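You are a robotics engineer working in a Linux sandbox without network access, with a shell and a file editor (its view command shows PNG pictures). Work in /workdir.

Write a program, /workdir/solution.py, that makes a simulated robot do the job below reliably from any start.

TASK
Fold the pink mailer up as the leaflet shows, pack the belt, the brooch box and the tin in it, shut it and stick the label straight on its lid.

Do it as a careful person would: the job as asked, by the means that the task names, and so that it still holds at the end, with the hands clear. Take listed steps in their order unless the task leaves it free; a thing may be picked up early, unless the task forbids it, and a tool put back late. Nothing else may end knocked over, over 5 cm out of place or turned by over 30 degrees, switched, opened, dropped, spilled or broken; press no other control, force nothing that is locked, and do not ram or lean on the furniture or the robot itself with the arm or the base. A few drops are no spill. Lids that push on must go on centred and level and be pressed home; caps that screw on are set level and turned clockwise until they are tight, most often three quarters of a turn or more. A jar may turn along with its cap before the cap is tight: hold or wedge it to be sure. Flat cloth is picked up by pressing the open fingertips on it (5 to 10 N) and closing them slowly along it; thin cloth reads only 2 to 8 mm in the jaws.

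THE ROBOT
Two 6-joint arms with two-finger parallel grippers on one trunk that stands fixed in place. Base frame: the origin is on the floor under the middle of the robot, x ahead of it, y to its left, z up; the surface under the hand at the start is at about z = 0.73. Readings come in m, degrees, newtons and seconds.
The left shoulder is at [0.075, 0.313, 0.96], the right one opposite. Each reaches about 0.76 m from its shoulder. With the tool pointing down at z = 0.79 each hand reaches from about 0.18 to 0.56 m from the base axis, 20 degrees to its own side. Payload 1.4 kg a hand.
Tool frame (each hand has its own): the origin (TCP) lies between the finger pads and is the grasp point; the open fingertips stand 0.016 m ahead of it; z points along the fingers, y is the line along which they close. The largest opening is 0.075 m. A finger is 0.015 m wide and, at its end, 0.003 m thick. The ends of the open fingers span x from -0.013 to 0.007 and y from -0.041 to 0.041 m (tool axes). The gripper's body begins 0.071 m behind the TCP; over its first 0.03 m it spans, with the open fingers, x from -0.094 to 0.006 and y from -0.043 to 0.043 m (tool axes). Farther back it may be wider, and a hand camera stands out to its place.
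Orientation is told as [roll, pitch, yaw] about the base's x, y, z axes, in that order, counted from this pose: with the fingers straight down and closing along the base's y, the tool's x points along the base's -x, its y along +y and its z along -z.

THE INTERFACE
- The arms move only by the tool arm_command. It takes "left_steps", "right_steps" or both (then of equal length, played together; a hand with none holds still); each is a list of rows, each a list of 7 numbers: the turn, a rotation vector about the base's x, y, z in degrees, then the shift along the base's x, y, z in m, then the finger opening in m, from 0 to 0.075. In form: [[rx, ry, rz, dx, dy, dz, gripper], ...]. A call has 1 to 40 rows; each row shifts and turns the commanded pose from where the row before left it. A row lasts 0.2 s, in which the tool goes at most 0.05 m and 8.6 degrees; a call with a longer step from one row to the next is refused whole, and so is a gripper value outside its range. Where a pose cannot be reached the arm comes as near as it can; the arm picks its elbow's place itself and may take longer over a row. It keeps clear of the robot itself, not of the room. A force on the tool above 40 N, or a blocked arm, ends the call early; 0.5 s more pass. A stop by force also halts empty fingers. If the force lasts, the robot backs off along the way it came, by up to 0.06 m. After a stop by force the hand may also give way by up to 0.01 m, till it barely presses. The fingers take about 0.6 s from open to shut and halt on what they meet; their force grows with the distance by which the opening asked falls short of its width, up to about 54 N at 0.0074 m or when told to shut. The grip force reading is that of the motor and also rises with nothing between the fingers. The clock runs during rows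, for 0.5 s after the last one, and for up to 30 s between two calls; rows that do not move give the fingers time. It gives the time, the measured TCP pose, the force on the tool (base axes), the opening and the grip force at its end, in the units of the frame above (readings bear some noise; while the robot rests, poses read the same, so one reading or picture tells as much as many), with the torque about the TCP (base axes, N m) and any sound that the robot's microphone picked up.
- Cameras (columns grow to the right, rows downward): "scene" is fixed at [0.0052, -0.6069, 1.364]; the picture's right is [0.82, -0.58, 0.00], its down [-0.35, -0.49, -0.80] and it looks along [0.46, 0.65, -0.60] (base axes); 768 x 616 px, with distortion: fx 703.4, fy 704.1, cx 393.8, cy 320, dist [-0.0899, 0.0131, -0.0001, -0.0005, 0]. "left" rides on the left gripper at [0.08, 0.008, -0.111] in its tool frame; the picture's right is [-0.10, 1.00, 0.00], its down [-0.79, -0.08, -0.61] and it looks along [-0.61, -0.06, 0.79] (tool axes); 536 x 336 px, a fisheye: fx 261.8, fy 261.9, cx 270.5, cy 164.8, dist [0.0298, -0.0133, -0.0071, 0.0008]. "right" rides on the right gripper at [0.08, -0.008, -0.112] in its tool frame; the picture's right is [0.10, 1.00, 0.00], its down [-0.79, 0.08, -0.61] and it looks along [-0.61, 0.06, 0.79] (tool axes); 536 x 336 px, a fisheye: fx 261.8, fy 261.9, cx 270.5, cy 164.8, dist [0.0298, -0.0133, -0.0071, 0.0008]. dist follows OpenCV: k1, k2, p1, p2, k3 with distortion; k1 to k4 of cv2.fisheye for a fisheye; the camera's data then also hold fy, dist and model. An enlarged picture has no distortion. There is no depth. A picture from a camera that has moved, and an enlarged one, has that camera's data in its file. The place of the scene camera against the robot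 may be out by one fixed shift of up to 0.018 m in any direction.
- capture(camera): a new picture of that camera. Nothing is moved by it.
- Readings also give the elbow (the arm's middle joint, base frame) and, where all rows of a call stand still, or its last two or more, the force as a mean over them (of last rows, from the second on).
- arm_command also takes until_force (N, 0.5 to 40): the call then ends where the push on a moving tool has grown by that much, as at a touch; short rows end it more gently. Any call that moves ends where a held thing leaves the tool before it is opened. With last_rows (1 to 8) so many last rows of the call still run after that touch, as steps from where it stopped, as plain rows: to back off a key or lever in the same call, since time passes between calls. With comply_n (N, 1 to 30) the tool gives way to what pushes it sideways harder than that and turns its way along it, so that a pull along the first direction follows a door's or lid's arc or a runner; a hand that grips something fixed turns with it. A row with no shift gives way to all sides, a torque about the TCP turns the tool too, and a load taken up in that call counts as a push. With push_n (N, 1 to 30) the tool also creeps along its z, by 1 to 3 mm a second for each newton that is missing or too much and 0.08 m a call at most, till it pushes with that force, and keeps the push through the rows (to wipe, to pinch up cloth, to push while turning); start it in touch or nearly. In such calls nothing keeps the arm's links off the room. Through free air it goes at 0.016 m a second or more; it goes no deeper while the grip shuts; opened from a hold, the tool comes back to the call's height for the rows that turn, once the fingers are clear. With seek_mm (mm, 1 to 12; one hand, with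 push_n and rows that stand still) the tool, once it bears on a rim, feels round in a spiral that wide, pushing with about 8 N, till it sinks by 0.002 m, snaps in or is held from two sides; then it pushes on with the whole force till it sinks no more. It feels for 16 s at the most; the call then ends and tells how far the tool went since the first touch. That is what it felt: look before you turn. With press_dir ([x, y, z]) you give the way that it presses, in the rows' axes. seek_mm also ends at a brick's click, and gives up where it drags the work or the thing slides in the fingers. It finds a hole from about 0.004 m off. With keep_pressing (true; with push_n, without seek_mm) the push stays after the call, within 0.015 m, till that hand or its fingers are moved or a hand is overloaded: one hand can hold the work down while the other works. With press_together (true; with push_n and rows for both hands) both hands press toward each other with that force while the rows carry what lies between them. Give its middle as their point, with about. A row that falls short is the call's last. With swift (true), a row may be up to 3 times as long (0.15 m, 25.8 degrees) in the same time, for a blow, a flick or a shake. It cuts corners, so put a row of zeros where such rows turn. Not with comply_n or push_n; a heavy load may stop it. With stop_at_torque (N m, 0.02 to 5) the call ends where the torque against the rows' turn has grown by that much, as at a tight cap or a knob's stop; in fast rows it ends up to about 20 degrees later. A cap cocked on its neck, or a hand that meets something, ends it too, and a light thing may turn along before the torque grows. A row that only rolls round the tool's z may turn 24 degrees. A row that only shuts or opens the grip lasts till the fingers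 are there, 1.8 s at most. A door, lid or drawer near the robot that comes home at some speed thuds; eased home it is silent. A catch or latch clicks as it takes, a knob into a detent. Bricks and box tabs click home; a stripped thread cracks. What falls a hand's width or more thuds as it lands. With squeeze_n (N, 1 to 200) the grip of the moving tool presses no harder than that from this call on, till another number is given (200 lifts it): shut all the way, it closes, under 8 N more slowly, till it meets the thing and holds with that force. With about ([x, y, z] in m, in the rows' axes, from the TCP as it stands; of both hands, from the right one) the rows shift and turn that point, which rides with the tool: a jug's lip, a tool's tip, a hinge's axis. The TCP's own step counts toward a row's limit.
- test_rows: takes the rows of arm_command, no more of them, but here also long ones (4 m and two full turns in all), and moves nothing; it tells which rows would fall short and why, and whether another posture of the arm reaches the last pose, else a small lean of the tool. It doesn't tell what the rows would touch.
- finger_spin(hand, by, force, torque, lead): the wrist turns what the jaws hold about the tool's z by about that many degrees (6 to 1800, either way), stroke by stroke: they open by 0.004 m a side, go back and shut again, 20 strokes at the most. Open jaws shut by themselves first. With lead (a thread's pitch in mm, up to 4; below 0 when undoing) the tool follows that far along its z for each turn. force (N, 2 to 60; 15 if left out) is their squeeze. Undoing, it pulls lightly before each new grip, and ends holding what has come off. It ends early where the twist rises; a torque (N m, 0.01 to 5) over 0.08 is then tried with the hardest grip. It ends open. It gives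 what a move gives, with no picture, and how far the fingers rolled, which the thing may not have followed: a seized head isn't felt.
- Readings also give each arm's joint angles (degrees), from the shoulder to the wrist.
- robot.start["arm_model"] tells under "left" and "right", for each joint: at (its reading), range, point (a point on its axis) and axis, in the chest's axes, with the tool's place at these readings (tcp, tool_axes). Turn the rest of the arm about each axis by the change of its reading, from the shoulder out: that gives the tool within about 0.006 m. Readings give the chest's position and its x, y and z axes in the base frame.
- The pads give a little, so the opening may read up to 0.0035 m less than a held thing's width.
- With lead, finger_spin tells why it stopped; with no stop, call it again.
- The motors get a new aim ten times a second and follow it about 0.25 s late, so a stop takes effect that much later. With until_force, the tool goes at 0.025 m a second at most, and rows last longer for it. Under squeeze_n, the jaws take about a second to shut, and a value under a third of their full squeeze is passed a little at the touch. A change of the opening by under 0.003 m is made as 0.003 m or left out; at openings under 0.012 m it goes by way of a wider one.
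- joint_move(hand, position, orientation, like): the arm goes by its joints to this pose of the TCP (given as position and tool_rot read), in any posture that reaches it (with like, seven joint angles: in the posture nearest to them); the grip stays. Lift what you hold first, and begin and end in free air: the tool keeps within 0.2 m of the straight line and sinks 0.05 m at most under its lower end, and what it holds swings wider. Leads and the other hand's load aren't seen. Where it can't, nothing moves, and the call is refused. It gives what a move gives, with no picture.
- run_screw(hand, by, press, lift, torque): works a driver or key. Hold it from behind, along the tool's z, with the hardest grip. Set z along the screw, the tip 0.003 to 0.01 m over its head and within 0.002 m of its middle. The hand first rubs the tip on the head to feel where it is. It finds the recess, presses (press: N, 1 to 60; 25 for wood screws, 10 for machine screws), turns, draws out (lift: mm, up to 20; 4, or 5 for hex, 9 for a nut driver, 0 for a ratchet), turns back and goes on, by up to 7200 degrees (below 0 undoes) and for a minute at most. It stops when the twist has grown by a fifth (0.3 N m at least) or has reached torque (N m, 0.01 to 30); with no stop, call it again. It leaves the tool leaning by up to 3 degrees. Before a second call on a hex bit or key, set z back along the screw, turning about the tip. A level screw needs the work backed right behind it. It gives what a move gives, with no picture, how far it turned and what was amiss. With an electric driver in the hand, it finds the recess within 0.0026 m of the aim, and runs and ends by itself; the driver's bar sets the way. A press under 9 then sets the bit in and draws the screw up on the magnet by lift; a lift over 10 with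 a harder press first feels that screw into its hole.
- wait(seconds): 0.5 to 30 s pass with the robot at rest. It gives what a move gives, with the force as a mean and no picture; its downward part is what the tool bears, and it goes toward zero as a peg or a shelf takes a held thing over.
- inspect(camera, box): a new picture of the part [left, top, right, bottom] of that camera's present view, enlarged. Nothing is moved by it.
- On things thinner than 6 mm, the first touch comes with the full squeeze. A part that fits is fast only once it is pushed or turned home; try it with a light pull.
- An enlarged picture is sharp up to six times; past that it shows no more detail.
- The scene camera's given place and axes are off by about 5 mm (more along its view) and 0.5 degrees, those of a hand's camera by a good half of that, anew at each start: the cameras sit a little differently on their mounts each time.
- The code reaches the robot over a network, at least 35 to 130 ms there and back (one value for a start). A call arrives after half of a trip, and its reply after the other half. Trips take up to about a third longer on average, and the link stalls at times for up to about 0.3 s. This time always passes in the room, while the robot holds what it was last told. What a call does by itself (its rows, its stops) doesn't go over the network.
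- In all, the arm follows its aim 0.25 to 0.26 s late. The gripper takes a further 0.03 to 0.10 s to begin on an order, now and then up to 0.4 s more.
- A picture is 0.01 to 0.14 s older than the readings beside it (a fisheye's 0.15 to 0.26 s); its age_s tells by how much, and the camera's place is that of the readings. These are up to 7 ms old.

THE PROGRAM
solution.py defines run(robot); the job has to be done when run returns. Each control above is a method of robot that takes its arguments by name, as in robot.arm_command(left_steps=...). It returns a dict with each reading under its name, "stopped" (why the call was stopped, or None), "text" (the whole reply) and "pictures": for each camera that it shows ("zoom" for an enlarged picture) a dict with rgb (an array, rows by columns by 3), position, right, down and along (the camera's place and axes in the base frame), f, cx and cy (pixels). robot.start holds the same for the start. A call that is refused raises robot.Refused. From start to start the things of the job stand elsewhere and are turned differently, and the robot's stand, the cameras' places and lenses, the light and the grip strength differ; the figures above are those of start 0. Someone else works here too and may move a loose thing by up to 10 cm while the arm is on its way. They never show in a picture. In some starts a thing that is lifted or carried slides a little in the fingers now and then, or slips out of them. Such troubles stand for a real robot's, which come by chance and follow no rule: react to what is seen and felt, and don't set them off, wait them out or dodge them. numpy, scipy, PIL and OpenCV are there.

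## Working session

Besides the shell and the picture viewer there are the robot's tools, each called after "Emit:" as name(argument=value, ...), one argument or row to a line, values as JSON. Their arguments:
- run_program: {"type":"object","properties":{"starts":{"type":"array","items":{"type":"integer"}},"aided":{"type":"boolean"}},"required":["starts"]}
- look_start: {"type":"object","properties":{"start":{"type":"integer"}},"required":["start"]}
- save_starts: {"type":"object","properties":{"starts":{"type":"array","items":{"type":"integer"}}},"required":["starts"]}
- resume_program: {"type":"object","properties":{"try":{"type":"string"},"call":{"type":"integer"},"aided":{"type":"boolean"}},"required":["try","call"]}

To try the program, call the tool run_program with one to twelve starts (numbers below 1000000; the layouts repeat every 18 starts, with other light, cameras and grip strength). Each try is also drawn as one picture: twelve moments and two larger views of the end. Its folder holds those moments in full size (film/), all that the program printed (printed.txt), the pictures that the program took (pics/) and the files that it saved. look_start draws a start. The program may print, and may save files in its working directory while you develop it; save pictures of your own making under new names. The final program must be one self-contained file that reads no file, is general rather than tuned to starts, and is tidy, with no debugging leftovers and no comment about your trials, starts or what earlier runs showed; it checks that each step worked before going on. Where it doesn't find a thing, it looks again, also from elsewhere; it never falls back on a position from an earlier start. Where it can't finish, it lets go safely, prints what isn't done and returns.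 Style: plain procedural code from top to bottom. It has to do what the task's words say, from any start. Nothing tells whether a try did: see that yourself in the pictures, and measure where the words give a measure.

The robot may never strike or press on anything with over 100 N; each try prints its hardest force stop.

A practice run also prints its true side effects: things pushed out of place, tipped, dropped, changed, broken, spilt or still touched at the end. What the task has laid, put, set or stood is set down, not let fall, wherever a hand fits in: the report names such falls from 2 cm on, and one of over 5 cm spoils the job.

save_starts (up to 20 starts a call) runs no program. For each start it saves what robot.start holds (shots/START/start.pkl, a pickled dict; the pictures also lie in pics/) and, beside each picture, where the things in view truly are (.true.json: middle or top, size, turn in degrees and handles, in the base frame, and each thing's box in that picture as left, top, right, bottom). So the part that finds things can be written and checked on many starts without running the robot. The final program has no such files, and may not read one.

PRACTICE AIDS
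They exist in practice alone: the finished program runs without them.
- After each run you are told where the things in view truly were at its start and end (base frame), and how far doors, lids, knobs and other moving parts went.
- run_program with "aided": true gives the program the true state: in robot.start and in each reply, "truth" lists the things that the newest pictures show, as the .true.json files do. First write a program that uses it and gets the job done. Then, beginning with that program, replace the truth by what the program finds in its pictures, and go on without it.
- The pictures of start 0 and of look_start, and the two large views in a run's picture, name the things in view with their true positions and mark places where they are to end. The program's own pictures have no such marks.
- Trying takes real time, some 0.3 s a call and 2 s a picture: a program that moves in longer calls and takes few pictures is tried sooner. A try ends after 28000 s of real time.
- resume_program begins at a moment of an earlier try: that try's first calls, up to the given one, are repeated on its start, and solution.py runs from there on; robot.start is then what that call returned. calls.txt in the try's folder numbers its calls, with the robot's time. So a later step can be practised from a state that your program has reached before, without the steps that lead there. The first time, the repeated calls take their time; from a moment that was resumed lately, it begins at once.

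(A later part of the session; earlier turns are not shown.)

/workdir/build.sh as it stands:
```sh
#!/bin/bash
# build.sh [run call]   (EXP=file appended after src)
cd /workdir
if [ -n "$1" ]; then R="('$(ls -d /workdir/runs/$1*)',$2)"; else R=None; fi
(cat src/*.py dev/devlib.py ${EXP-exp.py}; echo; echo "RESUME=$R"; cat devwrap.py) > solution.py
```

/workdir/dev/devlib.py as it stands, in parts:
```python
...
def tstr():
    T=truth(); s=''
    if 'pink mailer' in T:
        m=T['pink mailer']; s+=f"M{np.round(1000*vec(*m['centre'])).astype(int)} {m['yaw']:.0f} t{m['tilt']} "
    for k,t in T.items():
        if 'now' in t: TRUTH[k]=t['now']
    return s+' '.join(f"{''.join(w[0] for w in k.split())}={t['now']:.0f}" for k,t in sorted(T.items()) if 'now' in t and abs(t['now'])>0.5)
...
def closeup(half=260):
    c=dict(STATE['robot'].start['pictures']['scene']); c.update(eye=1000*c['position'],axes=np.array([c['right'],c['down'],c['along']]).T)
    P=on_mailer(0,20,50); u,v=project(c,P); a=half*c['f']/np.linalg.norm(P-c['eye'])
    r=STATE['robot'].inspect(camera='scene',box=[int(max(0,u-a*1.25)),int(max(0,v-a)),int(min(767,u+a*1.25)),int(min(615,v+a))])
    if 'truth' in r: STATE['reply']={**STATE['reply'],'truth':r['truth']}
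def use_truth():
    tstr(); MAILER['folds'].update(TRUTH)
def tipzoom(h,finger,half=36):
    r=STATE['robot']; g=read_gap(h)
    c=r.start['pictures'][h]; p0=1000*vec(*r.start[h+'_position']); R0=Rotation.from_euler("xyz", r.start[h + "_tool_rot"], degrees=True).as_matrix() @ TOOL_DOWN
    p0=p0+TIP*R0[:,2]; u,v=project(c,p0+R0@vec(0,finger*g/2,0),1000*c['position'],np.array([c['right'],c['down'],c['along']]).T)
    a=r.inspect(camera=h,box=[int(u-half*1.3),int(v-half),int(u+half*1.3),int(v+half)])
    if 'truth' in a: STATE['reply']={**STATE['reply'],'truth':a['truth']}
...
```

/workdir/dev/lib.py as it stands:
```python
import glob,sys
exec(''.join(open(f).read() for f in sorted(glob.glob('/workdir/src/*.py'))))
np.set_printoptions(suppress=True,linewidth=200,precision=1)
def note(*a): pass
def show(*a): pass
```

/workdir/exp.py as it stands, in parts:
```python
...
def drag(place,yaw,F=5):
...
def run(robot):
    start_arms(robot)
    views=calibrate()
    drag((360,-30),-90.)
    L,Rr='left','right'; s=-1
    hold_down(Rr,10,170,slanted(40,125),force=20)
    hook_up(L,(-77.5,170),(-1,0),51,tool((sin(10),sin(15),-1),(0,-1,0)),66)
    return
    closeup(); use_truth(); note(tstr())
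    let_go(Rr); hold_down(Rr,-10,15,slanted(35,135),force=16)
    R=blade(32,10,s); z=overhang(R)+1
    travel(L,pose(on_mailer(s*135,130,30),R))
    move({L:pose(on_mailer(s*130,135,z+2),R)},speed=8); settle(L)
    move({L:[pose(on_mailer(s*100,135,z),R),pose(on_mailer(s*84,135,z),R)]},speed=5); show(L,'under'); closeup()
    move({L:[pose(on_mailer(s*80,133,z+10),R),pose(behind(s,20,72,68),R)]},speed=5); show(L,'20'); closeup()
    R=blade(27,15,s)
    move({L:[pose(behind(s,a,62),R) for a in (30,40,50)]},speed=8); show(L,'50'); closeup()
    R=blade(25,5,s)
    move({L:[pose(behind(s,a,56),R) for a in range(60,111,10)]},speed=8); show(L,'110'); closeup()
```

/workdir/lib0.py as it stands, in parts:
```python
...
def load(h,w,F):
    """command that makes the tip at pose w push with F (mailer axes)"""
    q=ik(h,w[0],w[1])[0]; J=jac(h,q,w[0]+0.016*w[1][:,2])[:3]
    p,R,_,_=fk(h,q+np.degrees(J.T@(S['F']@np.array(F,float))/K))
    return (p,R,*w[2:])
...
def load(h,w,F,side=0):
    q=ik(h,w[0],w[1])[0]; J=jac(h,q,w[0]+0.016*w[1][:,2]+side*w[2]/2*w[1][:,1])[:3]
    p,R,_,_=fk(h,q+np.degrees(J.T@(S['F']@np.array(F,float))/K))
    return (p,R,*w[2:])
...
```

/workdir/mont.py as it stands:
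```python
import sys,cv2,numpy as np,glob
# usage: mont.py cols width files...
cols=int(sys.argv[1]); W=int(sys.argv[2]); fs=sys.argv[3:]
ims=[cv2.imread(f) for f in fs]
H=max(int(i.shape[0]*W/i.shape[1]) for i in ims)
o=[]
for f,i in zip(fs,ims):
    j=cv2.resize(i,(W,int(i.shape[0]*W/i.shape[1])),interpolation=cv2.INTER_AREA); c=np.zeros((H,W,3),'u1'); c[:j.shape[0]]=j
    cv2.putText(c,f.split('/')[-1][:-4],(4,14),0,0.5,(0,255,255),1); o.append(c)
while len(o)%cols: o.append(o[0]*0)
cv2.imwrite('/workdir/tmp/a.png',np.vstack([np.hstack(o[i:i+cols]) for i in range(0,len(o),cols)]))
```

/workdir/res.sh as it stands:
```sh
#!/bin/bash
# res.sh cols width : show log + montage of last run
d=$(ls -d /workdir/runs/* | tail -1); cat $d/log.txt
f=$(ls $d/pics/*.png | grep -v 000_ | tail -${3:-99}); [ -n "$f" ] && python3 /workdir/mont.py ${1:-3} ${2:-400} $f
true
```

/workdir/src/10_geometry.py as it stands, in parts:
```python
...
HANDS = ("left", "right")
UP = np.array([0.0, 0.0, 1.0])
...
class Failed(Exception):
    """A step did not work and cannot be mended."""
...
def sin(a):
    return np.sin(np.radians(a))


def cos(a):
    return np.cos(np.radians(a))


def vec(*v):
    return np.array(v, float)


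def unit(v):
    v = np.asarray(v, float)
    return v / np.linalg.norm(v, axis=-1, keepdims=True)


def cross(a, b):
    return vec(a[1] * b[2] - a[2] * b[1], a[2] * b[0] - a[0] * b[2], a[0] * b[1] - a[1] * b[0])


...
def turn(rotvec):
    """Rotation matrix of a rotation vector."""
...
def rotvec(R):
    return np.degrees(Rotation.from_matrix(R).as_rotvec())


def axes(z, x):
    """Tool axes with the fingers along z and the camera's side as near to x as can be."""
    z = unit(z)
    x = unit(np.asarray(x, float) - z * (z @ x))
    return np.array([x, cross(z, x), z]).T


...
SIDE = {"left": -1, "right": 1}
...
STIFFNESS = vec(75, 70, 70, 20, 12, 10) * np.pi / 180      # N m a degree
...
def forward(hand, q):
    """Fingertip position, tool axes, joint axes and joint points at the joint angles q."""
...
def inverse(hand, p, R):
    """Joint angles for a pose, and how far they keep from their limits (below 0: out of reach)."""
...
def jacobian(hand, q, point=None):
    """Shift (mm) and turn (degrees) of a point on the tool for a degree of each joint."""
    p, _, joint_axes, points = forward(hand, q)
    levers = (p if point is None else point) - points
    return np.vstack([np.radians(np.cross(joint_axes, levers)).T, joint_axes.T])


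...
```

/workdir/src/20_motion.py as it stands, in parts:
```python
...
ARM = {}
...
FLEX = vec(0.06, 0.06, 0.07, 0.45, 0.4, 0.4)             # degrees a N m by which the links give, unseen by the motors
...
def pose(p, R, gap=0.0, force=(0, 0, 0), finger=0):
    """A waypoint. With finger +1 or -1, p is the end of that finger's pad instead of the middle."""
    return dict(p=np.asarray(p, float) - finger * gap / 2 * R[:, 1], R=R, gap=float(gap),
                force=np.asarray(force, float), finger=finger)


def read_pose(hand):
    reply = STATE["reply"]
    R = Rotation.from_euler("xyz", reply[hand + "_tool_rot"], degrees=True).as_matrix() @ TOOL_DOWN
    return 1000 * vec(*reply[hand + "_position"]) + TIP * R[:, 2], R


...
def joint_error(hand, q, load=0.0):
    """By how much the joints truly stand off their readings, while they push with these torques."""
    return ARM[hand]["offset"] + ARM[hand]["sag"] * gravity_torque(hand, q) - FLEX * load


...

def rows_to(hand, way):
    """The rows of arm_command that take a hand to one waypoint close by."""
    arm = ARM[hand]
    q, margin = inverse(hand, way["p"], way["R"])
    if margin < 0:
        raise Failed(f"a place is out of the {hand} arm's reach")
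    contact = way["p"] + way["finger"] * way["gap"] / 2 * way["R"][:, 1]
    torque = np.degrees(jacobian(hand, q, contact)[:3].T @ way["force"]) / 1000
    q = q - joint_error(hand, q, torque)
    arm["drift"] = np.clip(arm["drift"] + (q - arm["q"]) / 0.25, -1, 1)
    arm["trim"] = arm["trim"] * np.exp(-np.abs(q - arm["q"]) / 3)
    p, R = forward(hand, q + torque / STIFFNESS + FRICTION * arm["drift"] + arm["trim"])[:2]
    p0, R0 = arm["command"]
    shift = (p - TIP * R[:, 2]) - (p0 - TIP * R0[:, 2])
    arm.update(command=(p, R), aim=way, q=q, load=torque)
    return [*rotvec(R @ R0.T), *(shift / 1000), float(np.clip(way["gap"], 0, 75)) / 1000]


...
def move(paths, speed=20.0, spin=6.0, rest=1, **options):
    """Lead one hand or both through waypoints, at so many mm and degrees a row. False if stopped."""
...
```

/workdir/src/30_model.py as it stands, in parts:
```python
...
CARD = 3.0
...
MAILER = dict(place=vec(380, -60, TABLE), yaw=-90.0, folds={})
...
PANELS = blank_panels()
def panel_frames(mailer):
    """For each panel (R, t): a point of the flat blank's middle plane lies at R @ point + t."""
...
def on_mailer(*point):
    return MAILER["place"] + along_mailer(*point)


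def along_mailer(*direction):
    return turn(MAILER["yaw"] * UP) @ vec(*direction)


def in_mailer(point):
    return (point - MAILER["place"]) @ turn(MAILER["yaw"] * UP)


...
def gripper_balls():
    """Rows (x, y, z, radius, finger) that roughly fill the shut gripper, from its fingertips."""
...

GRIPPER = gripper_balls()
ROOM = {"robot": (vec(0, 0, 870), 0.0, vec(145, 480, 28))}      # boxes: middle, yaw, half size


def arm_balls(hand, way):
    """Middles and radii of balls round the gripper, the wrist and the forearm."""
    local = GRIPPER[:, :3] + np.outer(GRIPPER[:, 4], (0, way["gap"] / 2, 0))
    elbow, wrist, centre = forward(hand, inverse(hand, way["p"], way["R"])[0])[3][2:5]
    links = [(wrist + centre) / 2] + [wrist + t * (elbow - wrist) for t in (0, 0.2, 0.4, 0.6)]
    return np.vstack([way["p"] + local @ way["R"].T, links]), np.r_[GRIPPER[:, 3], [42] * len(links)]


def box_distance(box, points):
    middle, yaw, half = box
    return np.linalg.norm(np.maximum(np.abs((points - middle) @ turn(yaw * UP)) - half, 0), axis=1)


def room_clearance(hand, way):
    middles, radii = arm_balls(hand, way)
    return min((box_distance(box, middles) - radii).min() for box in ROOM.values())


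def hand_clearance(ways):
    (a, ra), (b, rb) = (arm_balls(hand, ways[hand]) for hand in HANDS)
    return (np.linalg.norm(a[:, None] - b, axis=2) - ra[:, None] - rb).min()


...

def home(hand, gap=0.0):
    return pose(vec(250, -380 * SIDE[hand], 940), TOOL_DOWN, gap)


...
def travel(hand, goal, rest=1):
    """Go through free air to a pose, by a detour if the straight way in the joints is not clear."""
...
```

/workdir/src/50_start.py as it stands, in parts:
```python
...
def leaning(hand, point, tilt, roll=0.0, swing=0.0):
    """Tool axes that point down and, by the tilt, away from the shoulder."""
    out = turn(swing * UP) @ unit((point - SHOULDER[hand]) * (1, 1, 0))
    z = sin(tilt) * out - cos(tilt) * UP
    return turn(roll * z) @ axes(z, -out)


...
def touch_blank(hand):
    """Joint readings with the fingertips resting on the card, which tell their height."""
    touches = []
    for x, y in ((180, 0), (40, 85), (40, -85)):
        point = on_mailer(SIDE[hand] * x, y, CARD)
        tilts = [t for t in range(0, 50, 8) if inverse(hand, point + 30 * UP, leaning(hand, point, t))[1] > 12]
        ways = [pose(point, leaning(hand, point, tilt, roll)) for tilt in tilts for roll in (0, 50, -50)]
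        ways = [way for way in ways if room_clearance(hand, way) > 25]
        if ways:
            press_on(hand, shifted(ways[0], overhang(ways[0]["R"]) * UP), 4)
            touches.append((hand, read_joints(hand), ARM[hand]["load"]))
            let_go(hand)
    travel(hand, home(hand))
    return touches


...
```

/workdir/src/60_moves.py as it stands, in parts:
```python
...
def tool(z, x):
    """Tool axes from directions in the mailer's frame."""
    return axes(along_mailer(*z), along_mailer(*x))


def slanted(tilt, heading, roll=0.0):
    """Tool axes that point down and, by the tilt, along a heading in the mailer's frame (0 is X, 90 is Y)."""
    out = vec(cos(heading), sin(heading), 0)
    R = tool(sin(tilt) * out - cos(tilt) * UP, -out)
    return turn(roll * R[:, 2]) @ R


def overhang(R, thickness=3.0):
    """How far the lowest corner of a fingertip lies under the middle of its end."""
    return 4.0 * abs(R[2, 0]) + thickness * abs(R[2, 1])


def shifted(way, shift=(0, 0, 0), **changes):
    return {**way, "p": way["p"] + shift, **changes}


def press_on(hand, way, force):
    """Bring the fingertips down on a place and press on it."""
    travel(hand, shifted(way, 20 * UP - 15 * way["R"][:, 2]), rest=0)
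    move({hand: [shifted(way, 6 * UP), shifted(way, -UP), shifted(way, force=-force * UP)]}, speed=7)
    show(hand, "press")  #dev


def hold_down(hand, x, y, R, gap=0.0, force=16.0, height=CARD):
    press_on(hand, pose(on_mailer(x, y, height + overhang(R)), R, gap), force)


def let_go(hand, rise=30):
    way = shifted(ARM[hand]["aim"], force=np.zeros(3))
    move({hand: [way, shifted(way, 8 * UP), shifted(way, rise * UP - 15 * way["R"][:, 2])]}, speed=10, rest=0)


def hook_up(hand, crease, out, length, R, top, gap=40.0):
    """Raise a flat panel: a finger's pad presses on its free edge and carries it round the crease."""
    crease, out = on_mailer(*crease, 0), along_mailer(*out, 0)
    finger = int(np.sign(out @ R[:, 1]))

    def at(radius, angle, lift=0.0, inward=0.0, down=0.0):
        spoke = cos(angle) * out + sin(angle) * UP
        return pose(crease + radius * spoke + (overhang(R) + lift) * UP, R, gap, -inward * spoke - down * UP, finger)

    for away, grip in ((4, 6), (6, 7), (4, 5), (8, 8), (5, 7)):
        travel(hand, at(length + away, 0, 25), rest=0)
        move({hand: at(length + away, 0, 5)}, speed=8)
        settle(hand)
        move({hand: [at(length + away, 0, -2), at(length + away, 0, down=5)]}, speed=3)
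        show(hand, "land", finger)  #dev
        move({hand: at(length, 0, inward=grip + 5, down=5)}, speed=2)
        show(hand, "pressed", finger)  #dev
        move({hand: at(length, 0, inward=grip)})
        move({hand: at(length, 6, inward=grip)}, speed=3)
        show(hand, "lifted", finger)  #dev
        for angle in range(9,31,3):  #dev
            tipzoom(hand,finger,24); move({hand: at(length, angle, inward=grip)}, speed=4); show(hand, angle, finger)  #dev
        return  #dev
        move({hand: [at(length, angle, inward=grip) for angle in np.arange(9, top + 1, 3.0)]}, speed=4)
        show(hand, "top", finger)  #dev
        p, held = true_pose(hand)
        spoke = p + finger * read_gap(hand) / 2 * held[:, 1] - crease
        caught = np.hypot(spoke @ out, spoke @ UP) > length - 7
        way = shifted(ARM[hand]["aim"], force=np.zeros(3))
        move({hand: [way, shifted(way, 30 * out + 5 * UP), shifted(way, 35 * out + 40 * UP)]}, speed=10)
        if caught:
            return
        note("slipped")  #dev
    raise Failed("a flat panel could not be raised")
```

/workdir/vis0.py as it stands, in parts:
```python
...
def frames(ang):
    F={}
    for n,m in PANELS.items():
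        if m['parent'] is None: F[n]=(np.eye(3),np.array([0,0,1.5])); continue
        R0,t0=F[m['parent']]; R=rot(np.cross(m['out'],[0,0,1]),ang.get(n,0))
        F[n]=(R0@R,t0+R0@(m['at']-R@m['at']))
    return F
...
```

View /workdir/tmp/a.png

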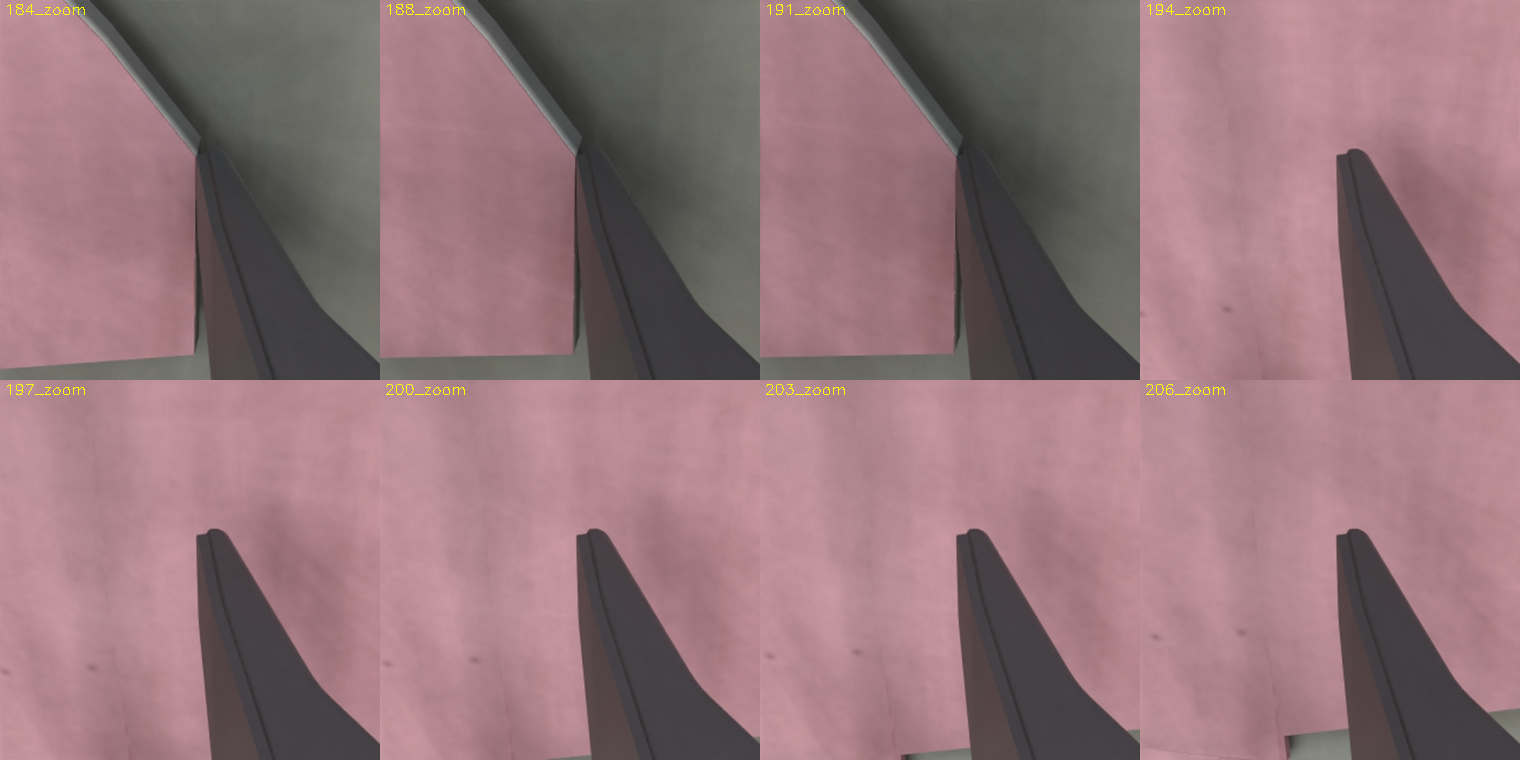

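```bash
cd /workdir && python3 - <<'E'
s=open('src/60_moves.py').read()
a=s.index("        for angle in range(9,31,3):"); b=s.index("        move({hand: [at(length, angle, inward=grip) for angle in np.arange(9")
s=s[:a]+s[b:]
s=s.replace("    finger = int(np.sign(out @ R[:, 1]))\n","    finger = int(np.sign(out @ R[:, 1]))\n    length += 3 * (gap == 0)\n")
s=s.replace("for away, grip in ((4, 6), (6, 7), (4, 5), (8, 8), (5, 7)):","for away, grip in ((4, 6), (6, 7)):")
s=s.replace('''            return
        note("slipped")  #dev
    raise Failed("a flat panel could not be raised")''','''            return
        note("slipped")  #dev
''')
s=s.replace('''        show(hand, "lifted", finger)  #dev
''','''        tipzoom(hand,finger,24); show(hand, "lifted", finger)  #dev
''')
open('src/60_moves.py','w').write(s)
s=open('exp.py').read()
a=s.index("    hook_up(L,(-77.5,170)")
s=s[:a]+'''    hook_up(L,(-77.5,174),(-1,0),51,tool((sin(0),sin(15),-1),(0,-1,0)),45,0)
    let_go(Rr); travel(L,home(L)); hold_down(Rr,30,85,slanted(35,150),force=20)
    hook_up(L,(-85,80),(-1,0),49.3,tool((sin(5),0,-1),(0,-1,0)),45,0)
    let_go(Rr); travel(L,home(L)); hold_down(Rr,-40,0,slanted(40,170),force=20)
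    hook_up(L,(-156.3,0),(-1,0),58.3,tool((sin(4),0,-1),(0,-1,0)),45,75)
    let_go(Rr); travel(L,home(L)); travel(Rr,home(Rr)); hold_down(L,0,178,slanted(45,55),force=20)
    hook_up(Rr,(77.5,178),(1,0),51,tool((-sin(0),sin(25),-1),(0,-1,0)),45,0)
    let_go(L); travel(L,home(L)); travel(Rr,home(Rr)); closeup(); note(tstr())
'''
open('exp.py','w').write(s)
E
./build.sh 023 138
```

```text
(no output)
```

Emit:
resume_program(
  try="023_start16",
  call=138,
  aided=true,
)

```text
start 16: the program ran to its end; ended at 348 s after 198 calls; force stops 0; side effects: none; picture: runs/025_start16/film.png
truly, at the start (base frame, m): pink mailer middle [0.414, -0.095, 0.731], turned -99.0 degrees; belt middle [0.361, 0.319, 0.744], turned -96.0 degrees; pink mailer inside top [0.418, -0.096, 0.733], turned -99.0 degrees; brooch box middle [0.44, 0.311, 0.744], turned -92.0 degrees; tin middle [0.52, 0.304, 0.744], turned -96.0 degrees; label middle [0.493, -0.339, 0.805], turned -94.0 degrees; pink mailer right inner wall middle [0.384, -0.279, 0.731], turned to 0.0 degrees (shut 90.0, open 0.0); order tray middle [0.44, 0.311, 0.736], turned -96.0 degrees; pink mailer right wall top middle [0.389, -0.246, 0.731], turned to 0.0 degrees (shut 90.0, open 0.0); label feeder middle [0.538, -0.342, 0.767], turned -94.0 degrees; pink mailer right front ear middle [0.314, -0.189, 0.731], turned to -0.0 degrees (shut 90.0, open 0.0); pink mailer right outer wall middle [0.395, -0.213, 0.731], turned to -0.0 degrees (shut 90.0, open 0.0); pink mailer right back ear middle [0.478, -0.216, 0.731], turned to 0.0 degrees (shut 90.0, open 0.0)
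truly, at the end (base frame, m): pink mailer middle [0.365, 0.029, 0.732], turned -91.0 degrees; belt middle [0.361, 0.319, 0.744], turned -96.0 degrees; pink mailer inside top [0.369, 0.029, 0.733], turned -91.0 degrees; brooch box middle [0.44, 0.311, 0.744], turned -92.0 degrees; tin middle [0.52, 0.304, 0.744], turned -96.0 degrees; label middle [0.493, -0.339, 0.805], turned -94.0 degrees; order tray middle [0.44, 0.311, 0.736], turned -96.0 degrees; pink mailer left inner wall middle [0.368, 0.215, 0.732], turned to 0.1 degrees (shut 90.0, open 0.0); pink mailer left wall top middle [0.367, 0.182, 0.732], turned to -0.0 degrees (shut 90.0, open 0.0); pink mailer left front ear middle [0.284, 0.139, 0.732], turned to 0.0 degrees (shut 90.0, open 0.0); pink mailer right inner wall middle [0.363, -0.157, 0.732], turned to -0.0 degrees (shut 90.0, open 0.0); pink mailer left outer wall middle [0.367, 0.148, 0.732], turned to -0.0 degrees (shut 90.0, open 0.0); label feeder middle [0.538, -0.342, 0.767], turned -94.0 degrees; pink mailer right wall top middle [0.363, -0.124, 0.732], turned to 0.2 degrees (shut 90.0, open 0.0); pink mailer right front ear middle [0.281, -0.079, 0.732], turned to 0.0 degrees (shut 90.0, open 0.0); pink mailer left back ear middle [0.45, 0.136, 0.732], turned to 0.2 degrees (shut 90.0, open 0.0)
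truly, parts that move: pink mailer right inner wall turns from 90 (shut) to 0 (open) degrees: 0 at the start, 0 to 0.1 on the way, -0 at the end; pink mailer right wall top turns from 90 (shut) to 0 (open) degrees: 0 at the start, 0 to 0.4 on the way, 0.2 at the end; pink mailer right front ear turns from 90 (shut) to 0 (open) degrees: -0 at the start, -0 to -0 on the way, 0 at the end; pink mailer right outer wall turns from 90 (shut) to 0 (open) degrees: -0 at the start, -0 to 0.1 on the way, 0 at the end; pink mailer right back ear turns from 90 (shut) to 0 (open) degrees: 0 at the start, 0 to 0.2 on the way, 0.1 at the end; pink mailer front wall turns from 90 (shut) to 0 (open) degrees: 0 at the start, 0 to 0.1 on the way, 0.1 at the end; pink mailer left inner wall turns from 90 (shut) to 0 (open) degrees: 0 at the start, 0 to 11.5 on the way, 0.1 at the end; pink mailer right lid wing turns from 90 (shut) to 0 (open) degrees: 0 at the start, 0 to 0.2 on the way, 0.1 at the end
```

```bash
cd /workdir && ./res.sh 4 380 8 | tail -n +15 | grep -v -e settle -e 'press [lr]' | cut -c1-160
```

```text
148 land l aim [-135.5  174.     1. ] is [-135.7  176.    -1.8] M[375 -40 732] -92 t0 
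150 pressed l aim [-131.5  174.     1. ] is [-125.9  172.3   -1.1] M[375 -40 732] -92 t0 
155 lifted l aim [-131.2  174.     6.6] is [-126.   172.8    9.4] M[375 -40 732] -92 t0 llw=11
157 top l aim [-115.7  174.    39.2] is [-93.3 158.6  23.1] M[375 -40 732] -92 t0 
159 slipped
173 land l aim [-137.5  174.     1. ] is [-135.7  173.2   -2.3] M[375 -40 732] -92 t0 
175 pressed l aim [-131.5  174.     1. ] is [-126.   170.    -1.3] M[375 -40 732] -92 t0 
180 lifted l aim [-131.2  174.     6.6] is [-126.8  170.4    5.2] M[375 -40 732] -92 t0 llw=6
182 top l aim [-115.7  174.    39.2] is [-90.5 155.3  19. ] M[375 -40 732] -92 t0 llw=1
184 slipped
202 land l aim [-141.3   80.     0.3] is [-141.7   81.1   -2.4] M[376 -40 732] -92 t0 llw=1
204 pressed l aim [-137.3   80.     0.3] is [-132.3   79.1   -2.3] M[376 -40 732] -92 t0 llw=1
209 lifted l aim [-137.    80.     5.7] is [-132.6   79.3    6.2] M[376 -40 732] -92 t0 lbe=10 llw=1
211 top l aim [-122.    80.    37.2] is [-104.2   75.    33.3] M[376 -40 732] -92 t0 llw=1
213 slipped
227 land l aim [-143.3   80.     0.3] is [-142.2   80.7   -3. ] M[376 -40 732] -92 t0 llw=1
229 pressed l aim [-137.3   80.     0.3] is [-132.8   80.6   -1.9] M[376 -40 732] -92 t0 llw=1
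234 lifted l aim [-137.    80.     5.7] is [-132.    81.1    7.5] M[376 -40 732] -92 t0 lbe=11 llw=1
236 top l aim [-122.    80.    37.2] is [-100.2   73.4   30.4] M[376 -40 732] -92 t0 llw=1
238 slipped
258 land l aim [-218.6    0.     0.2] is [-218.9   -1.6   -1.9] M[376 -39 731] -92 t0 
260 pressed l aim [-214.6    0.     0.2] is [-212.6   -2.5   -1.4] M[376 -39 731] -92 t0 
265 lifted l aim [-214.3   -0.     6.3] is [-212.5   -2.1    8.4] M[376 -39 731] -92 t0 liw=2 low=3 lwt=2
267 top l aim [-197.5   -0.    41.4] is [-203.9   -1.8   37.8] M[376 -39 731] -92 t0 liw=12 low=7 lwt=12
279 STOP stopped in row 13 (left hand): the arm was blocked (hand on something outside); the commanded pose is now the measured one
293 land r aim [135.5 178.    1.6] is [135.7 178.5   2.3] M[376 -39 732] -92 t0 llw=1
295 pressed r aim [131.5 178.    1.6] is [ 62.4 163.6   4.3] M[369   3 732] -91 t0 llw=1
300 lifted r aim [131.2 178.    7.2] is [ 89.6 176.5  11.3] M[369   3 732] -91 t0 llw=1
302 top r aim [115.7 178.   39.7] is [ 90.7 165.7  26.6] M[369   3 732] -91 t0 llw=1
304 slipped
318 land r aim [137.5 178.    1.6] is [136.7 178.    2.7] M[369   3 732] -91 t0 llw=1
320 pressed r aim [131.5 178.    1.6] is [ 63.  159.1   2. ] M[365  29 732] -91 t0 llw=1
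325 lifted r aim [131.2 178.    7.2] is [ 84.9 174.9  11.2] M[365  29 732] -91 t0 llw=1
327 top r aim [115.7 178.   39.7] is [ 87.3 163.   24.7] M[365  29 732] -91 t0 llw=1
329 slipped
336 M[365  29 732] -91 t0 
```

View /workdir/tmp/a.png

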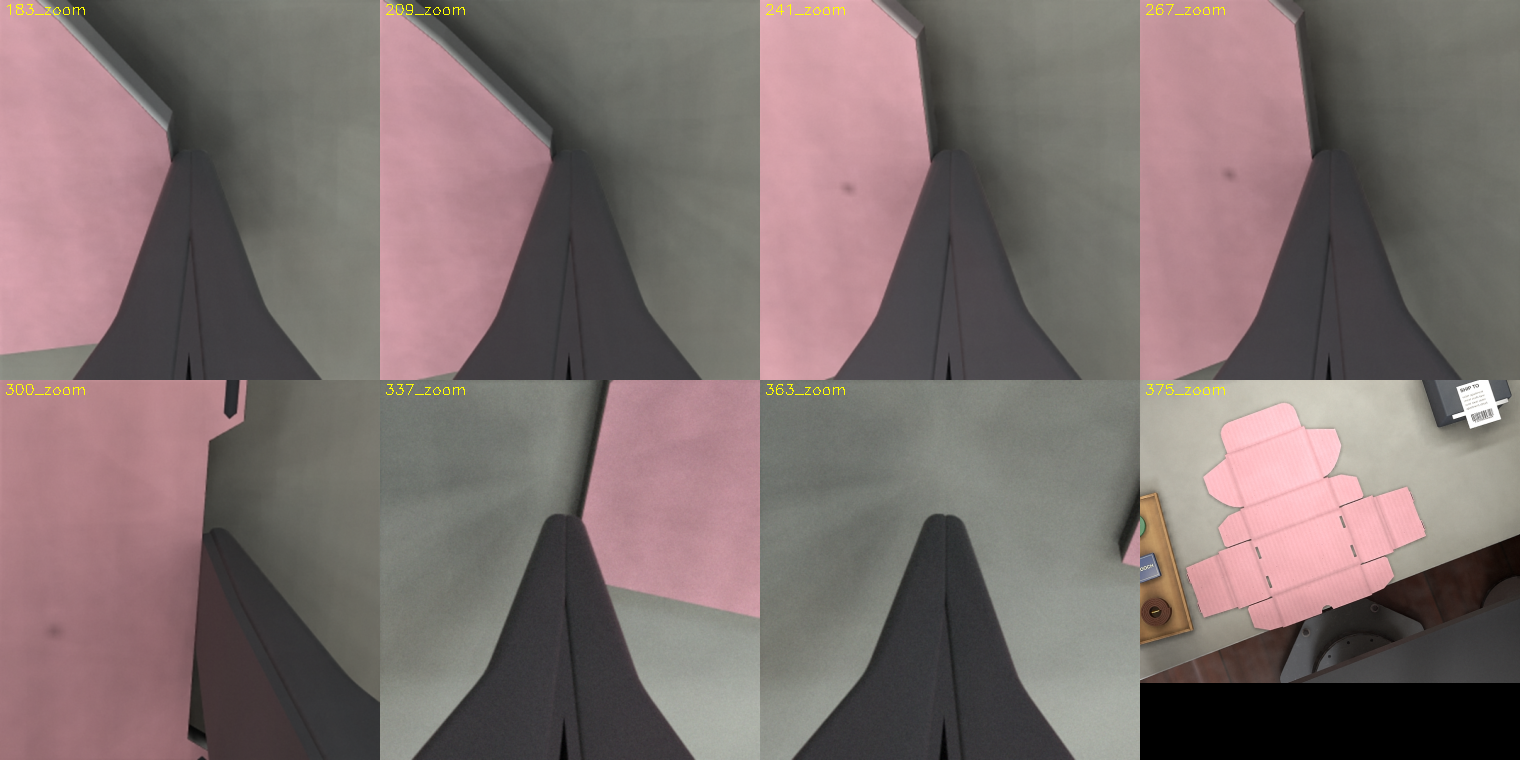

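```bash
cd /workdir
python3 - <<'E'
exec(open('dev/lib.py').read())
MAILER.update(place=vec(368,-32,730),yaw=-91)
for h,x,y,R,F in (('right',10,170,slanted(40,125),20),('right',30,85,slanted(35,150),20),('right',-40,0,slanted(40,170),20),('left',0,178,slanted(45,55),20),('left',0,178,slanted(45,55),15)):
    p=on_mailer(x,y,5); q,m=inverse(h,p,R); J=jacobian(h,q); t=np.degrees(J[:3].T@(-F*UP))/1000; dq=t/STIFFNESS+FLEX*t
    p2,R2=forward(h,q+dq)[:2]; print(h,m,dq,p2-p,np.linalg.norm(p2-p),np.linalg.norm(rotvec(R2@R.T)))
E
python3 - <<'E'
import pickle
f=open('/workdir/runs/025_start16/replies.pkl','rb')
for i in range(280): k,kw,r=pickle.load(f)
print(len(kw['left_steps']),r['text'][:400])
import numpy as np
print(np.round(np.cumsum(np.array(kw['left_steps'])[:,:6],0)*[1,1,1,1000,1000,1000])[8:])
E
```

```text
right 67.52800211100585 [0.  9.2 5.6 8.6 0.8 0. ] [-110.3  -59.1 -110.2] 166.74164220035368 23.42450267831133
right 64.19875033293377 [0.  7.7 4.7 6.3 3.3 0. ] [-84.7 -53.7 -76.4] 126.06571891557758 18.952405221204945
right 55.2474505995235 [ 0.   7.2  4.5  6.8  4.8 -0. ] [-67.4 -70.9 -72.4] 121.66528813590526 19.071720480712738
left 60.782652026583506 [ 0.  10.   6.2  9.9  0.2  0. ] [-114.2   78.7 -134.3] 193.0286562164555 26.127310309044788
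left 60.782652026583506 [0.  7.5 4.6 7.4 0.2 0. ] [ -82.6   57.  -106.5] 146.31912466537142 19.595487557891197
13 time: 301.3
left_position: [0.5517, -0.0583, 0.7636]
left_tool_rot: [3.5, -55.2, -40.1]
left_wrist_force: [-4.1, 3.4, 1.8]
left_wrist_torque: [0.0, -0.09, 0.04]
left_finger_gap: 0.0
left_grasp_force: 42.0
left_joint angles: [36.3, 57.9, 0.0, 86.2, -19.5, 90.5, -2.1]
left_elbow: [0.2559, 0.156, 1.1001]
right_position: [0.2518, -0.3826, 0.9565]
right_tool_rot: [1.1, -0.1, -0.4]
right_wrist_force: [-
[[   9.   11.    0.  -43.   32. -112.]
 [  11.   14.    0.  -57.   43. -128.]
 [  13.   17.    0.  -71.   53. -145.]
 [  17.   22.    0. -101.   76. -174.]
 [  17.   22.    0. -101.   76. -174.]]
```

```bash
cd /workdir && python3 - <<'E'
s=open('src/20_motion.py').read()
s=s.replace('''    q = q - joint_error(hand, q, torque)
''','''    torque = torque / max(1, np.abs(torque / STIFFNESS).max() / 7.5)    # a longer lag would count as a blocked arm
    q = q - joint_error(hand, q, torque)
''')
open('src/20_motion.py','w').write(s)
s=open('src/60_moves.py').read()
s=s[:s.index('def hook_up')]+'''def hook_up(hand, panel, point, normal, top, side, tilt=4.0, grip=7.0, down=6.0):
    """Raise a flat panel: a finger's pad presses on its free edge and carries it round the crease."""
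    crease, hinge = on_mailer(*PANELS[panel]["crease"]), along_mailer(*cross(PANELS[panel]["out"], UP))
    point, normal = on_mailer(*point, 0), along_mailer(*unit(normal), 0)
    R = axes(-cos(tilt) * UP - sin(tilt) * normal, side * cross(normal, UP))
    finger = int(np.sign(normal @ R[:, 1]))

    def at(angle, away=0.0, lift=0.0, inward=0.0, down=0.0):
        swing = turn(angle * hinge)
        return pose(crease + swing @ (point - crease + away * normal) + lift * UP, R, 75,
                    -inward * swing @ normal - down * UP, finger)

    for away in (4, 6):
        travel(hand, at(0, away, 25), rest=0)
        move({hand: at(0, away, 5)}, speed=8)
        settle(hand)
        move({hand: [at(0, away, -1), at(0, away, down=down)]}, speed=3)
        show(hand, "land", finger)  #dev
        move({hand: at(0, inward=grip + down, down=down)}, speed=2)
        show(hand, "pressed", finger)  #dev
        move({hand: [at(angle, inward=grip) for angle in np.arange(0, 8, 3.0)]}, speed=4)
        tipzoom(hand,finger,24); show(hand, "lifted", finger)  #dev
        move({hand: [at(angle, inward=grip) for angle in np.arange(9, top + 1, 3.0)]}, speed=4)
        show(hand, "top", finger)  #dev
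        p, held = true_pose(hand)
        caught = (p + finger * read_gap(hand) / 2 * held[:, 1] - at(top)["p"] - 37.5 * finger * R[:, 1]) @ (turn(top * hinge) @ normal) > -9
        way = shifted(ARM[hand]["aim"], force=np.zeros(3))
        move({hand: [way, shifted(way, 25 * normal + 5 * UP), shifted(way, 30 * normal + 40 * UP)]}, speed=10)
        if caught:
            return
        note("slipped")  #dev
'''
open('src/60_moves.py','w').write(s)
s=open('exp.py').read()
a=s.index("    drag((360,-30)")
s=s[:a]+'''    L,Rr='left','right'
    hold_down(L,-20,30,slanted(48,20),force=20)
    hook_up(Rr,'front wall',(22,-114.7),(0,-1),45,1,grip=8)
    let_go(L); travel(L,home(L)); travel(Rr,home(Rr)); closeup(); use_truth(); note(tstr())
    hold_down(Rr,-45,200,slanted(42,125),force=20)
    hook_up(L,'left lid wing',(-114.9,142),(-13.3,-10.8),60,-1)
    let_go(Rr); travel(L,home(L)); travel(Rr,home(Rr)); closeup(); use_truth(); note(tstr())
    hold_down(L,45,200,slanted(45,55),force=20)
    hook_up(Rr,'right lid wing',(114.9,142),(13.3,-10.8),60,1)
    let_go(L); travel(L,home(L)); travel(Rr,home(Rr)); closeup(); use_truth(); note(tstr())
'''
open('exp.py','w').write(s)
E
cat > dev/dry.py <<'E'
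# dry run of exp.py's run() after calibration: python3 dev/dry.py x y yaw
import sys
exec(open('/workdir/dev/lib.py').read())
import pickle
def closeup(*a): pass
tipzoom=use_truth=snap=pause=closeup
tstr=lambda:''
exec(open('/workdir/exp.py').read())
class Rb:
    start=pickle.load(open('/workdir/shots/16/start.pkl','rb'))
def calibrate():
    MAILER.update(place=vec(float(sys.argv[1]),float(sys.argv[2]),730),yaw=float(sys.argv[3]))
    for h in HANDS: rows_to(h,home(h))
def send(rows,**o):
    w={h:ARM[h]['aim'] for h in HANDS}
    c={h:pose(*ARM[h]['command'],ARM[h]['aim']['gap']) for h in HANDS}
    v=(min(inverse(h,c[h]['p'],c[h]['R'])[1] for h in HANDS),hand_clearance(w),hand_clearance(c),min(room_clearance(h,x[h]) for h in HANDS for x in(w,c)))
    if min(v)<12: print(list(rows),[in_mailer(w[h]['p']) for h in rows],'ik,hands,cmd hands,room',vec(*v))
    return True
def settle(h): pass
def true_pose(h): return (ARM[h]['aim']['p'],ARM[h]['aim']['R']) if 'aim' in ARM[h] else read_pose(h)
def read_gap(h): return ARM[h]['aim']['gap'] if 'aim' in ARM[h] else 75
def relook(*a): pass
run(Rb()); print('ok')
E
python3 dev/dry.py 347 -66 -88
```

```text
Traceback (most recent call last):
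  File "/workdir/dev/dry.py", line 24, in <module>
    run(Rb()); print('ok')
    ~~~^^^^^^
  File "<string>", line 24, in run
  File "<string>", line 869, in hook_up
  File "<string>", line 479, in travel
Failed: a place is out of the right arm's reach
```

```bash
cd /workdir && python3 - <<'E'
s=open('src/20_motion.py').read()
a=s.index('def rows_to'); b=s.index('    q = q - joint_error(hand, q, torque)')
s=s[:a]+'''def push_torque(hand, q, way):
    """The joints' torques for a waypoint's force; less if the arm would lag so far as to count as blocked."""
    contact = way["p"] + way["finger"] * way["gap"] / 2 * way["R"][:, 1]
    torque = np.degrees(jacobian(hand, q, contact)[:3].T @ way["force"]) / 1000
    return torque / max(1, np.abs(torque / STIFFNESS).max() / 7.5)


def as_commanded(hand, way):
    """The pose that the robot is told for a waypoint, which is the one that its own guard looks at."""
    q = inverse(hand, way["p"], way["R"])[0]
    torque = push_torque(hand, q, way)
    return pose(*forward(hand, q - joint_error(hand, q, torque) + torque / STIFFNESS)[:2], way["gap"])


def rows_to(hand, way):
    """The rows of arm_command that take a hand to one waypoint close by."""
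    arm = ARM[hand]
    q, margin = inverse(hand, way["p"], way["R"])
    if margin < 0:
        raise Failed(f"a place is out of the {hand} arm's reach")
    torque = push_torque(hand, q, way)
'''+s[b:]
open('src/20_motion.py','w').write(s)

s=open('src/30_model.py').read()
a=s.index('def room_clearance'); b=s.index('def home')
s=s[:a]+'''def room_clearance(balls):
    return min((box_distance(box, balls[0]) - balls[1]).min() for box in ROOM.values())


def hand_clearance(a, b):
    return (np.linalg.norm(a[0][:, None] - b[0], axis=2) - a[1][:, None] - b[1]).min()


def card_clearance(balls, frames):
    middles, radii = balls
    least = (middles[:, 2] - MAILER["place"][2] - radii).min()
    for name, (R, t) in frames.items():
        outline, local = PANELS[name]["outline"], (middles - t) @ R
        aside = np.maximum(np.maximum(outline.min(0) - local[:, :2], local[:, :2] - outline.max(0)), 0)
        least = min(least, (np.hypot(np.linalg.norm(aside, axis=1), local[:, 2]) - radii).min() - CARD / 2)
    return least


def other(hand):
    return HANDS[1 - HANDS.index(hand)]


def clearance(hand, way, frames):
    """How far an arm keeps from the table, the mailer, the things about and the other arm."""
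    balls, beside = arm_balls(hand, way), ARM[other(hand)]
    told = arm_balls(other(hand), pose(*beside["command"], beside["aim"]["gap"]))
    return min(card_clearance(balls, frames), room_clearance(balls), hand_clearance(balls, told) - 5,
               hand_clearance(balls, arm_balls(other(hand), beside["aim"])) - 10)


def folded(**changes):
    """The panels' frames if some of the folds, named with _ for a space, were changed."""
    return panel_frames({**MAILER, "folds": {**MAILER["folds"], **{k.replace("_", " "): v for k, v in changes.items()}}})


def roomiest(hand, options, beside=(), shapes=(), enough=15):
    """Of several paths, the first with enough room, or else the one with the most.

    Room is kept from the joints' limits, the things about, the other hand's path beside it
    and, but for the fingers, from the mailer in the given shapes.
    """
    others = [(arm_balls(other(hand), way), arm_balls(other(hand), as_commanded(other(hand), way))) for way in beside]
    best, most = None, 0
    for path in options:
        room = np.inf
        for way in path:
            room = min(room, 2 * inverse(hand, way["p"], way["R"])[1] - 4)
            if room > most:
                order = as_commanded(hand, way)
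                balls, told = arm_balls(hand, way), arm_balls(hand, order)
                body = tuple(values[BEHIND_FINGERS] for values in balls)
                room = min(room, 2 * inverse(hand, order["p"], order["R"])[1] - 4, room_clearance(balls),
                           (box_distance(ROOM["robot"], told[0]) - told[1]).min(),
                           *(card_clearance(body, frames) for frames in shapes),
                           *(min(hand_clearance(balls, a) - 8, hand_clearance(told, b)) for a, b in others))
        if room >= enough:
            return path
        if room > most:
            best, most = path, room
    note("tight", hand, most)  #dev
    if best is None:
        raise Failed(f"there is no room for the {hand} hand to work")
    return best


'''+s[b:]
s=s.replace('''GRIPPER = gripper_balls()
''','''GRIPPER = gripper_balls()
BEHIND_FINGERS = np.r_[GRIPPER[:, 2] < -50, [True] * 5]
''')
open('src/30_model.py','w').write(s)
s=open('src/50_start.py').read()
s=s.replace("room_clearance(hand, way) > 25","room_clearance(arm_balls(hand, way)) > 25")
open('src/50_start.py','w').write(s)

s=open('src/60_moves.py').read()
s=s[:s.index('def hook_up')]+'''def holds(hand, spots, force=18.0):
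    """Ways to press the mailer down with the shut fingertips at any of some spots."""
    for tilt in (30, 42, 54):
        for swing in (0, 20, -20, 40, -40, 60):
            for roll in (0, 45, -45, 90, -90):
                for x, y in spots:
                    point = on_mailer(x, y, CARD)
                    R = leaning(hand, point, tilt, roll * SIDE[hand], swing * SIDE[hand])
                    yield [pose(point + overhang(R) * UP, R, force=-force * UP)]


def hold(hand, spots, beside, shapes=(), force=18.0):
    """Hold the mailer down, out of the way of what the other hand is to do."""
    way = roomiest(hand, holds(hand, spots, force), beside, [folded(), *shapes])[0]
    press_on(hand, shifted(way, force=np.zeros(3)), force)


def hook_path(panel, point, normal, side, top, away=4.0, tilt=4.0, grip=8.0, down=6.0):
    """A finger's pad lands beside a flat panel's edge, presses on the edge and carries it round the crease."""
    crease, hinge = on_mailer(*PANELS[panel]["crease"]), along_mailer(*cross(PANELS[panel]["out"], UP))
    point, normal = on_mailer(*point, 0), along_mailer(*unit(normal), 0)
    R = axes(-cos(tilt) * UP - sin(tilt) * normal, side * cross(normal, UP))

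    def at(angle, away=0.0, lift=0.0, inward=0.0, down=0.0):
        swing = turn(angle * hinge)
        return pose(crease + swing @ (point - crease + away * normal) + lift * UP, R, 75,
                    -inward * swing @ normal - down * UP, int(np.sign(normal @ R[:, 1])))

    return [at(0, away, 25), at(0, away, 5), at(0, away, -1), at(0, away, down=down),
            at(0, inward=grip + down, down=down), *(at(angle, inward=grip) for angle in np.arange(0, top + 1, 3.0))]


def hook_up(hand, panel, point, normal, top, spots, **how):
    """Raise a flat panel with one hand while the other holds the mailer down at one of the spots."""
    path = roomiest(hand, [hook_path(panel, point, normal, side, top, **how) for side in (1, -1)])
    hold(other(hand), spots, path[:1] + path[4::4] + path[-1:])
    normal = along_mailer(*unit(normal), 0)
    for _ in range(2):
        travel(hand, path[0], rest=0)
        move({hand: path[1]}, speed=8)
        settle(hand)
        move({hand: path[2:4]}, speed=3)
        show(hand, "land", path[0]["finger"])  #dev
        move({hand: path[4]}, speed=2)
        show(hand, "pressed", path[0]["finger"])  #dev
        move({hand: path[5:8]}, speed=4)
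        tipzoom(hand,path[0]["finger"],24); show(hand, "lifted", path[0]["finger"])  #dev
        move({hand: path[8:]}, speed=4)
        show(hand, "top", path[0]["finger"])  #dev
        caught = (true_pose(hand)[0] - path[-1]["p"]) @ unit(path[-1]["force"]) < 10
        way = shifted(path[-1], force=np.zeros(3))
        move({hand: [way, shifted(way, 25 * normal + 5 * UP), shifted(way, 25 * normal + 40 * UP)]}, speed=10)
        if caught:
            break
        note("slipped")  #dev
    let_go(other(hand))
'''
s=s.replace('''    move({hand: [shifted(way, 6 * UP), shifted(way, -UP), shifted(way, force=-force * UP)]}, speed=7)
''','''    if not move({hand: [shifted(way, 6 * UP), shifted(way, -UP), shifted(way, force=-force * UP)]}, speed=7):
        raise Failed(f"the {hand} hand could not hold the mailer down")
''')
open('src/60_moves.py','w').write(s)
s=open('exp.py').read()
a=s.index("    hold_down(L,-20,30")
s=s[:a]+'''    def done():
        travel(L,home(L)); travel(Rr,home(Rr)); closeup(); use_truth(); note(tstr())
    hook_up(Rr,'front wall',(22,-114.7),(0,-1),45,[(22,40),(0,40),(-15,40)]); done()
    hook_up(L,'left lid wing',(-114.9,142),(-13.3,-10.8),60,[(-45,200),(-20,200),(0,200)],grip=7); done()
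    hook_up(Rr,'right lid wing',(114.9,142),(13.3,-10.8),60,[(45,200),(20,200),(0,200)],grip=7); done()
'''
open('exp.py','w').write(s)
s=open('dev/dry.py').read()
s=s.replace("hand_clearance(w),hand_clearance(c),min(room_clearance(h,x[h])","hand_clearance(*[arm_balls(h,w[h]) for h in HANDS]),hand_clearance(*[arm_balls(h,c[h]) for h in HANDS]),min(room_clearance(arm_balls(h,x[h]))")
s=s.replace("import pickle","import pickle\ndef note(*a):\n    if a and a[0]=='tight': print(*a)")
open('dev/dry.py','w').write(s)
E
time python3 dev/dry.py 347 -66 -88
```

```text
['left'] [array([-85.9, 165.6,   2.6])] ik,hands,cmd hands,room [ 12.   45.1  33.2 204.2]
ok
real	0m1.779s
user	0m1.888s
sys	0m0.024s
```

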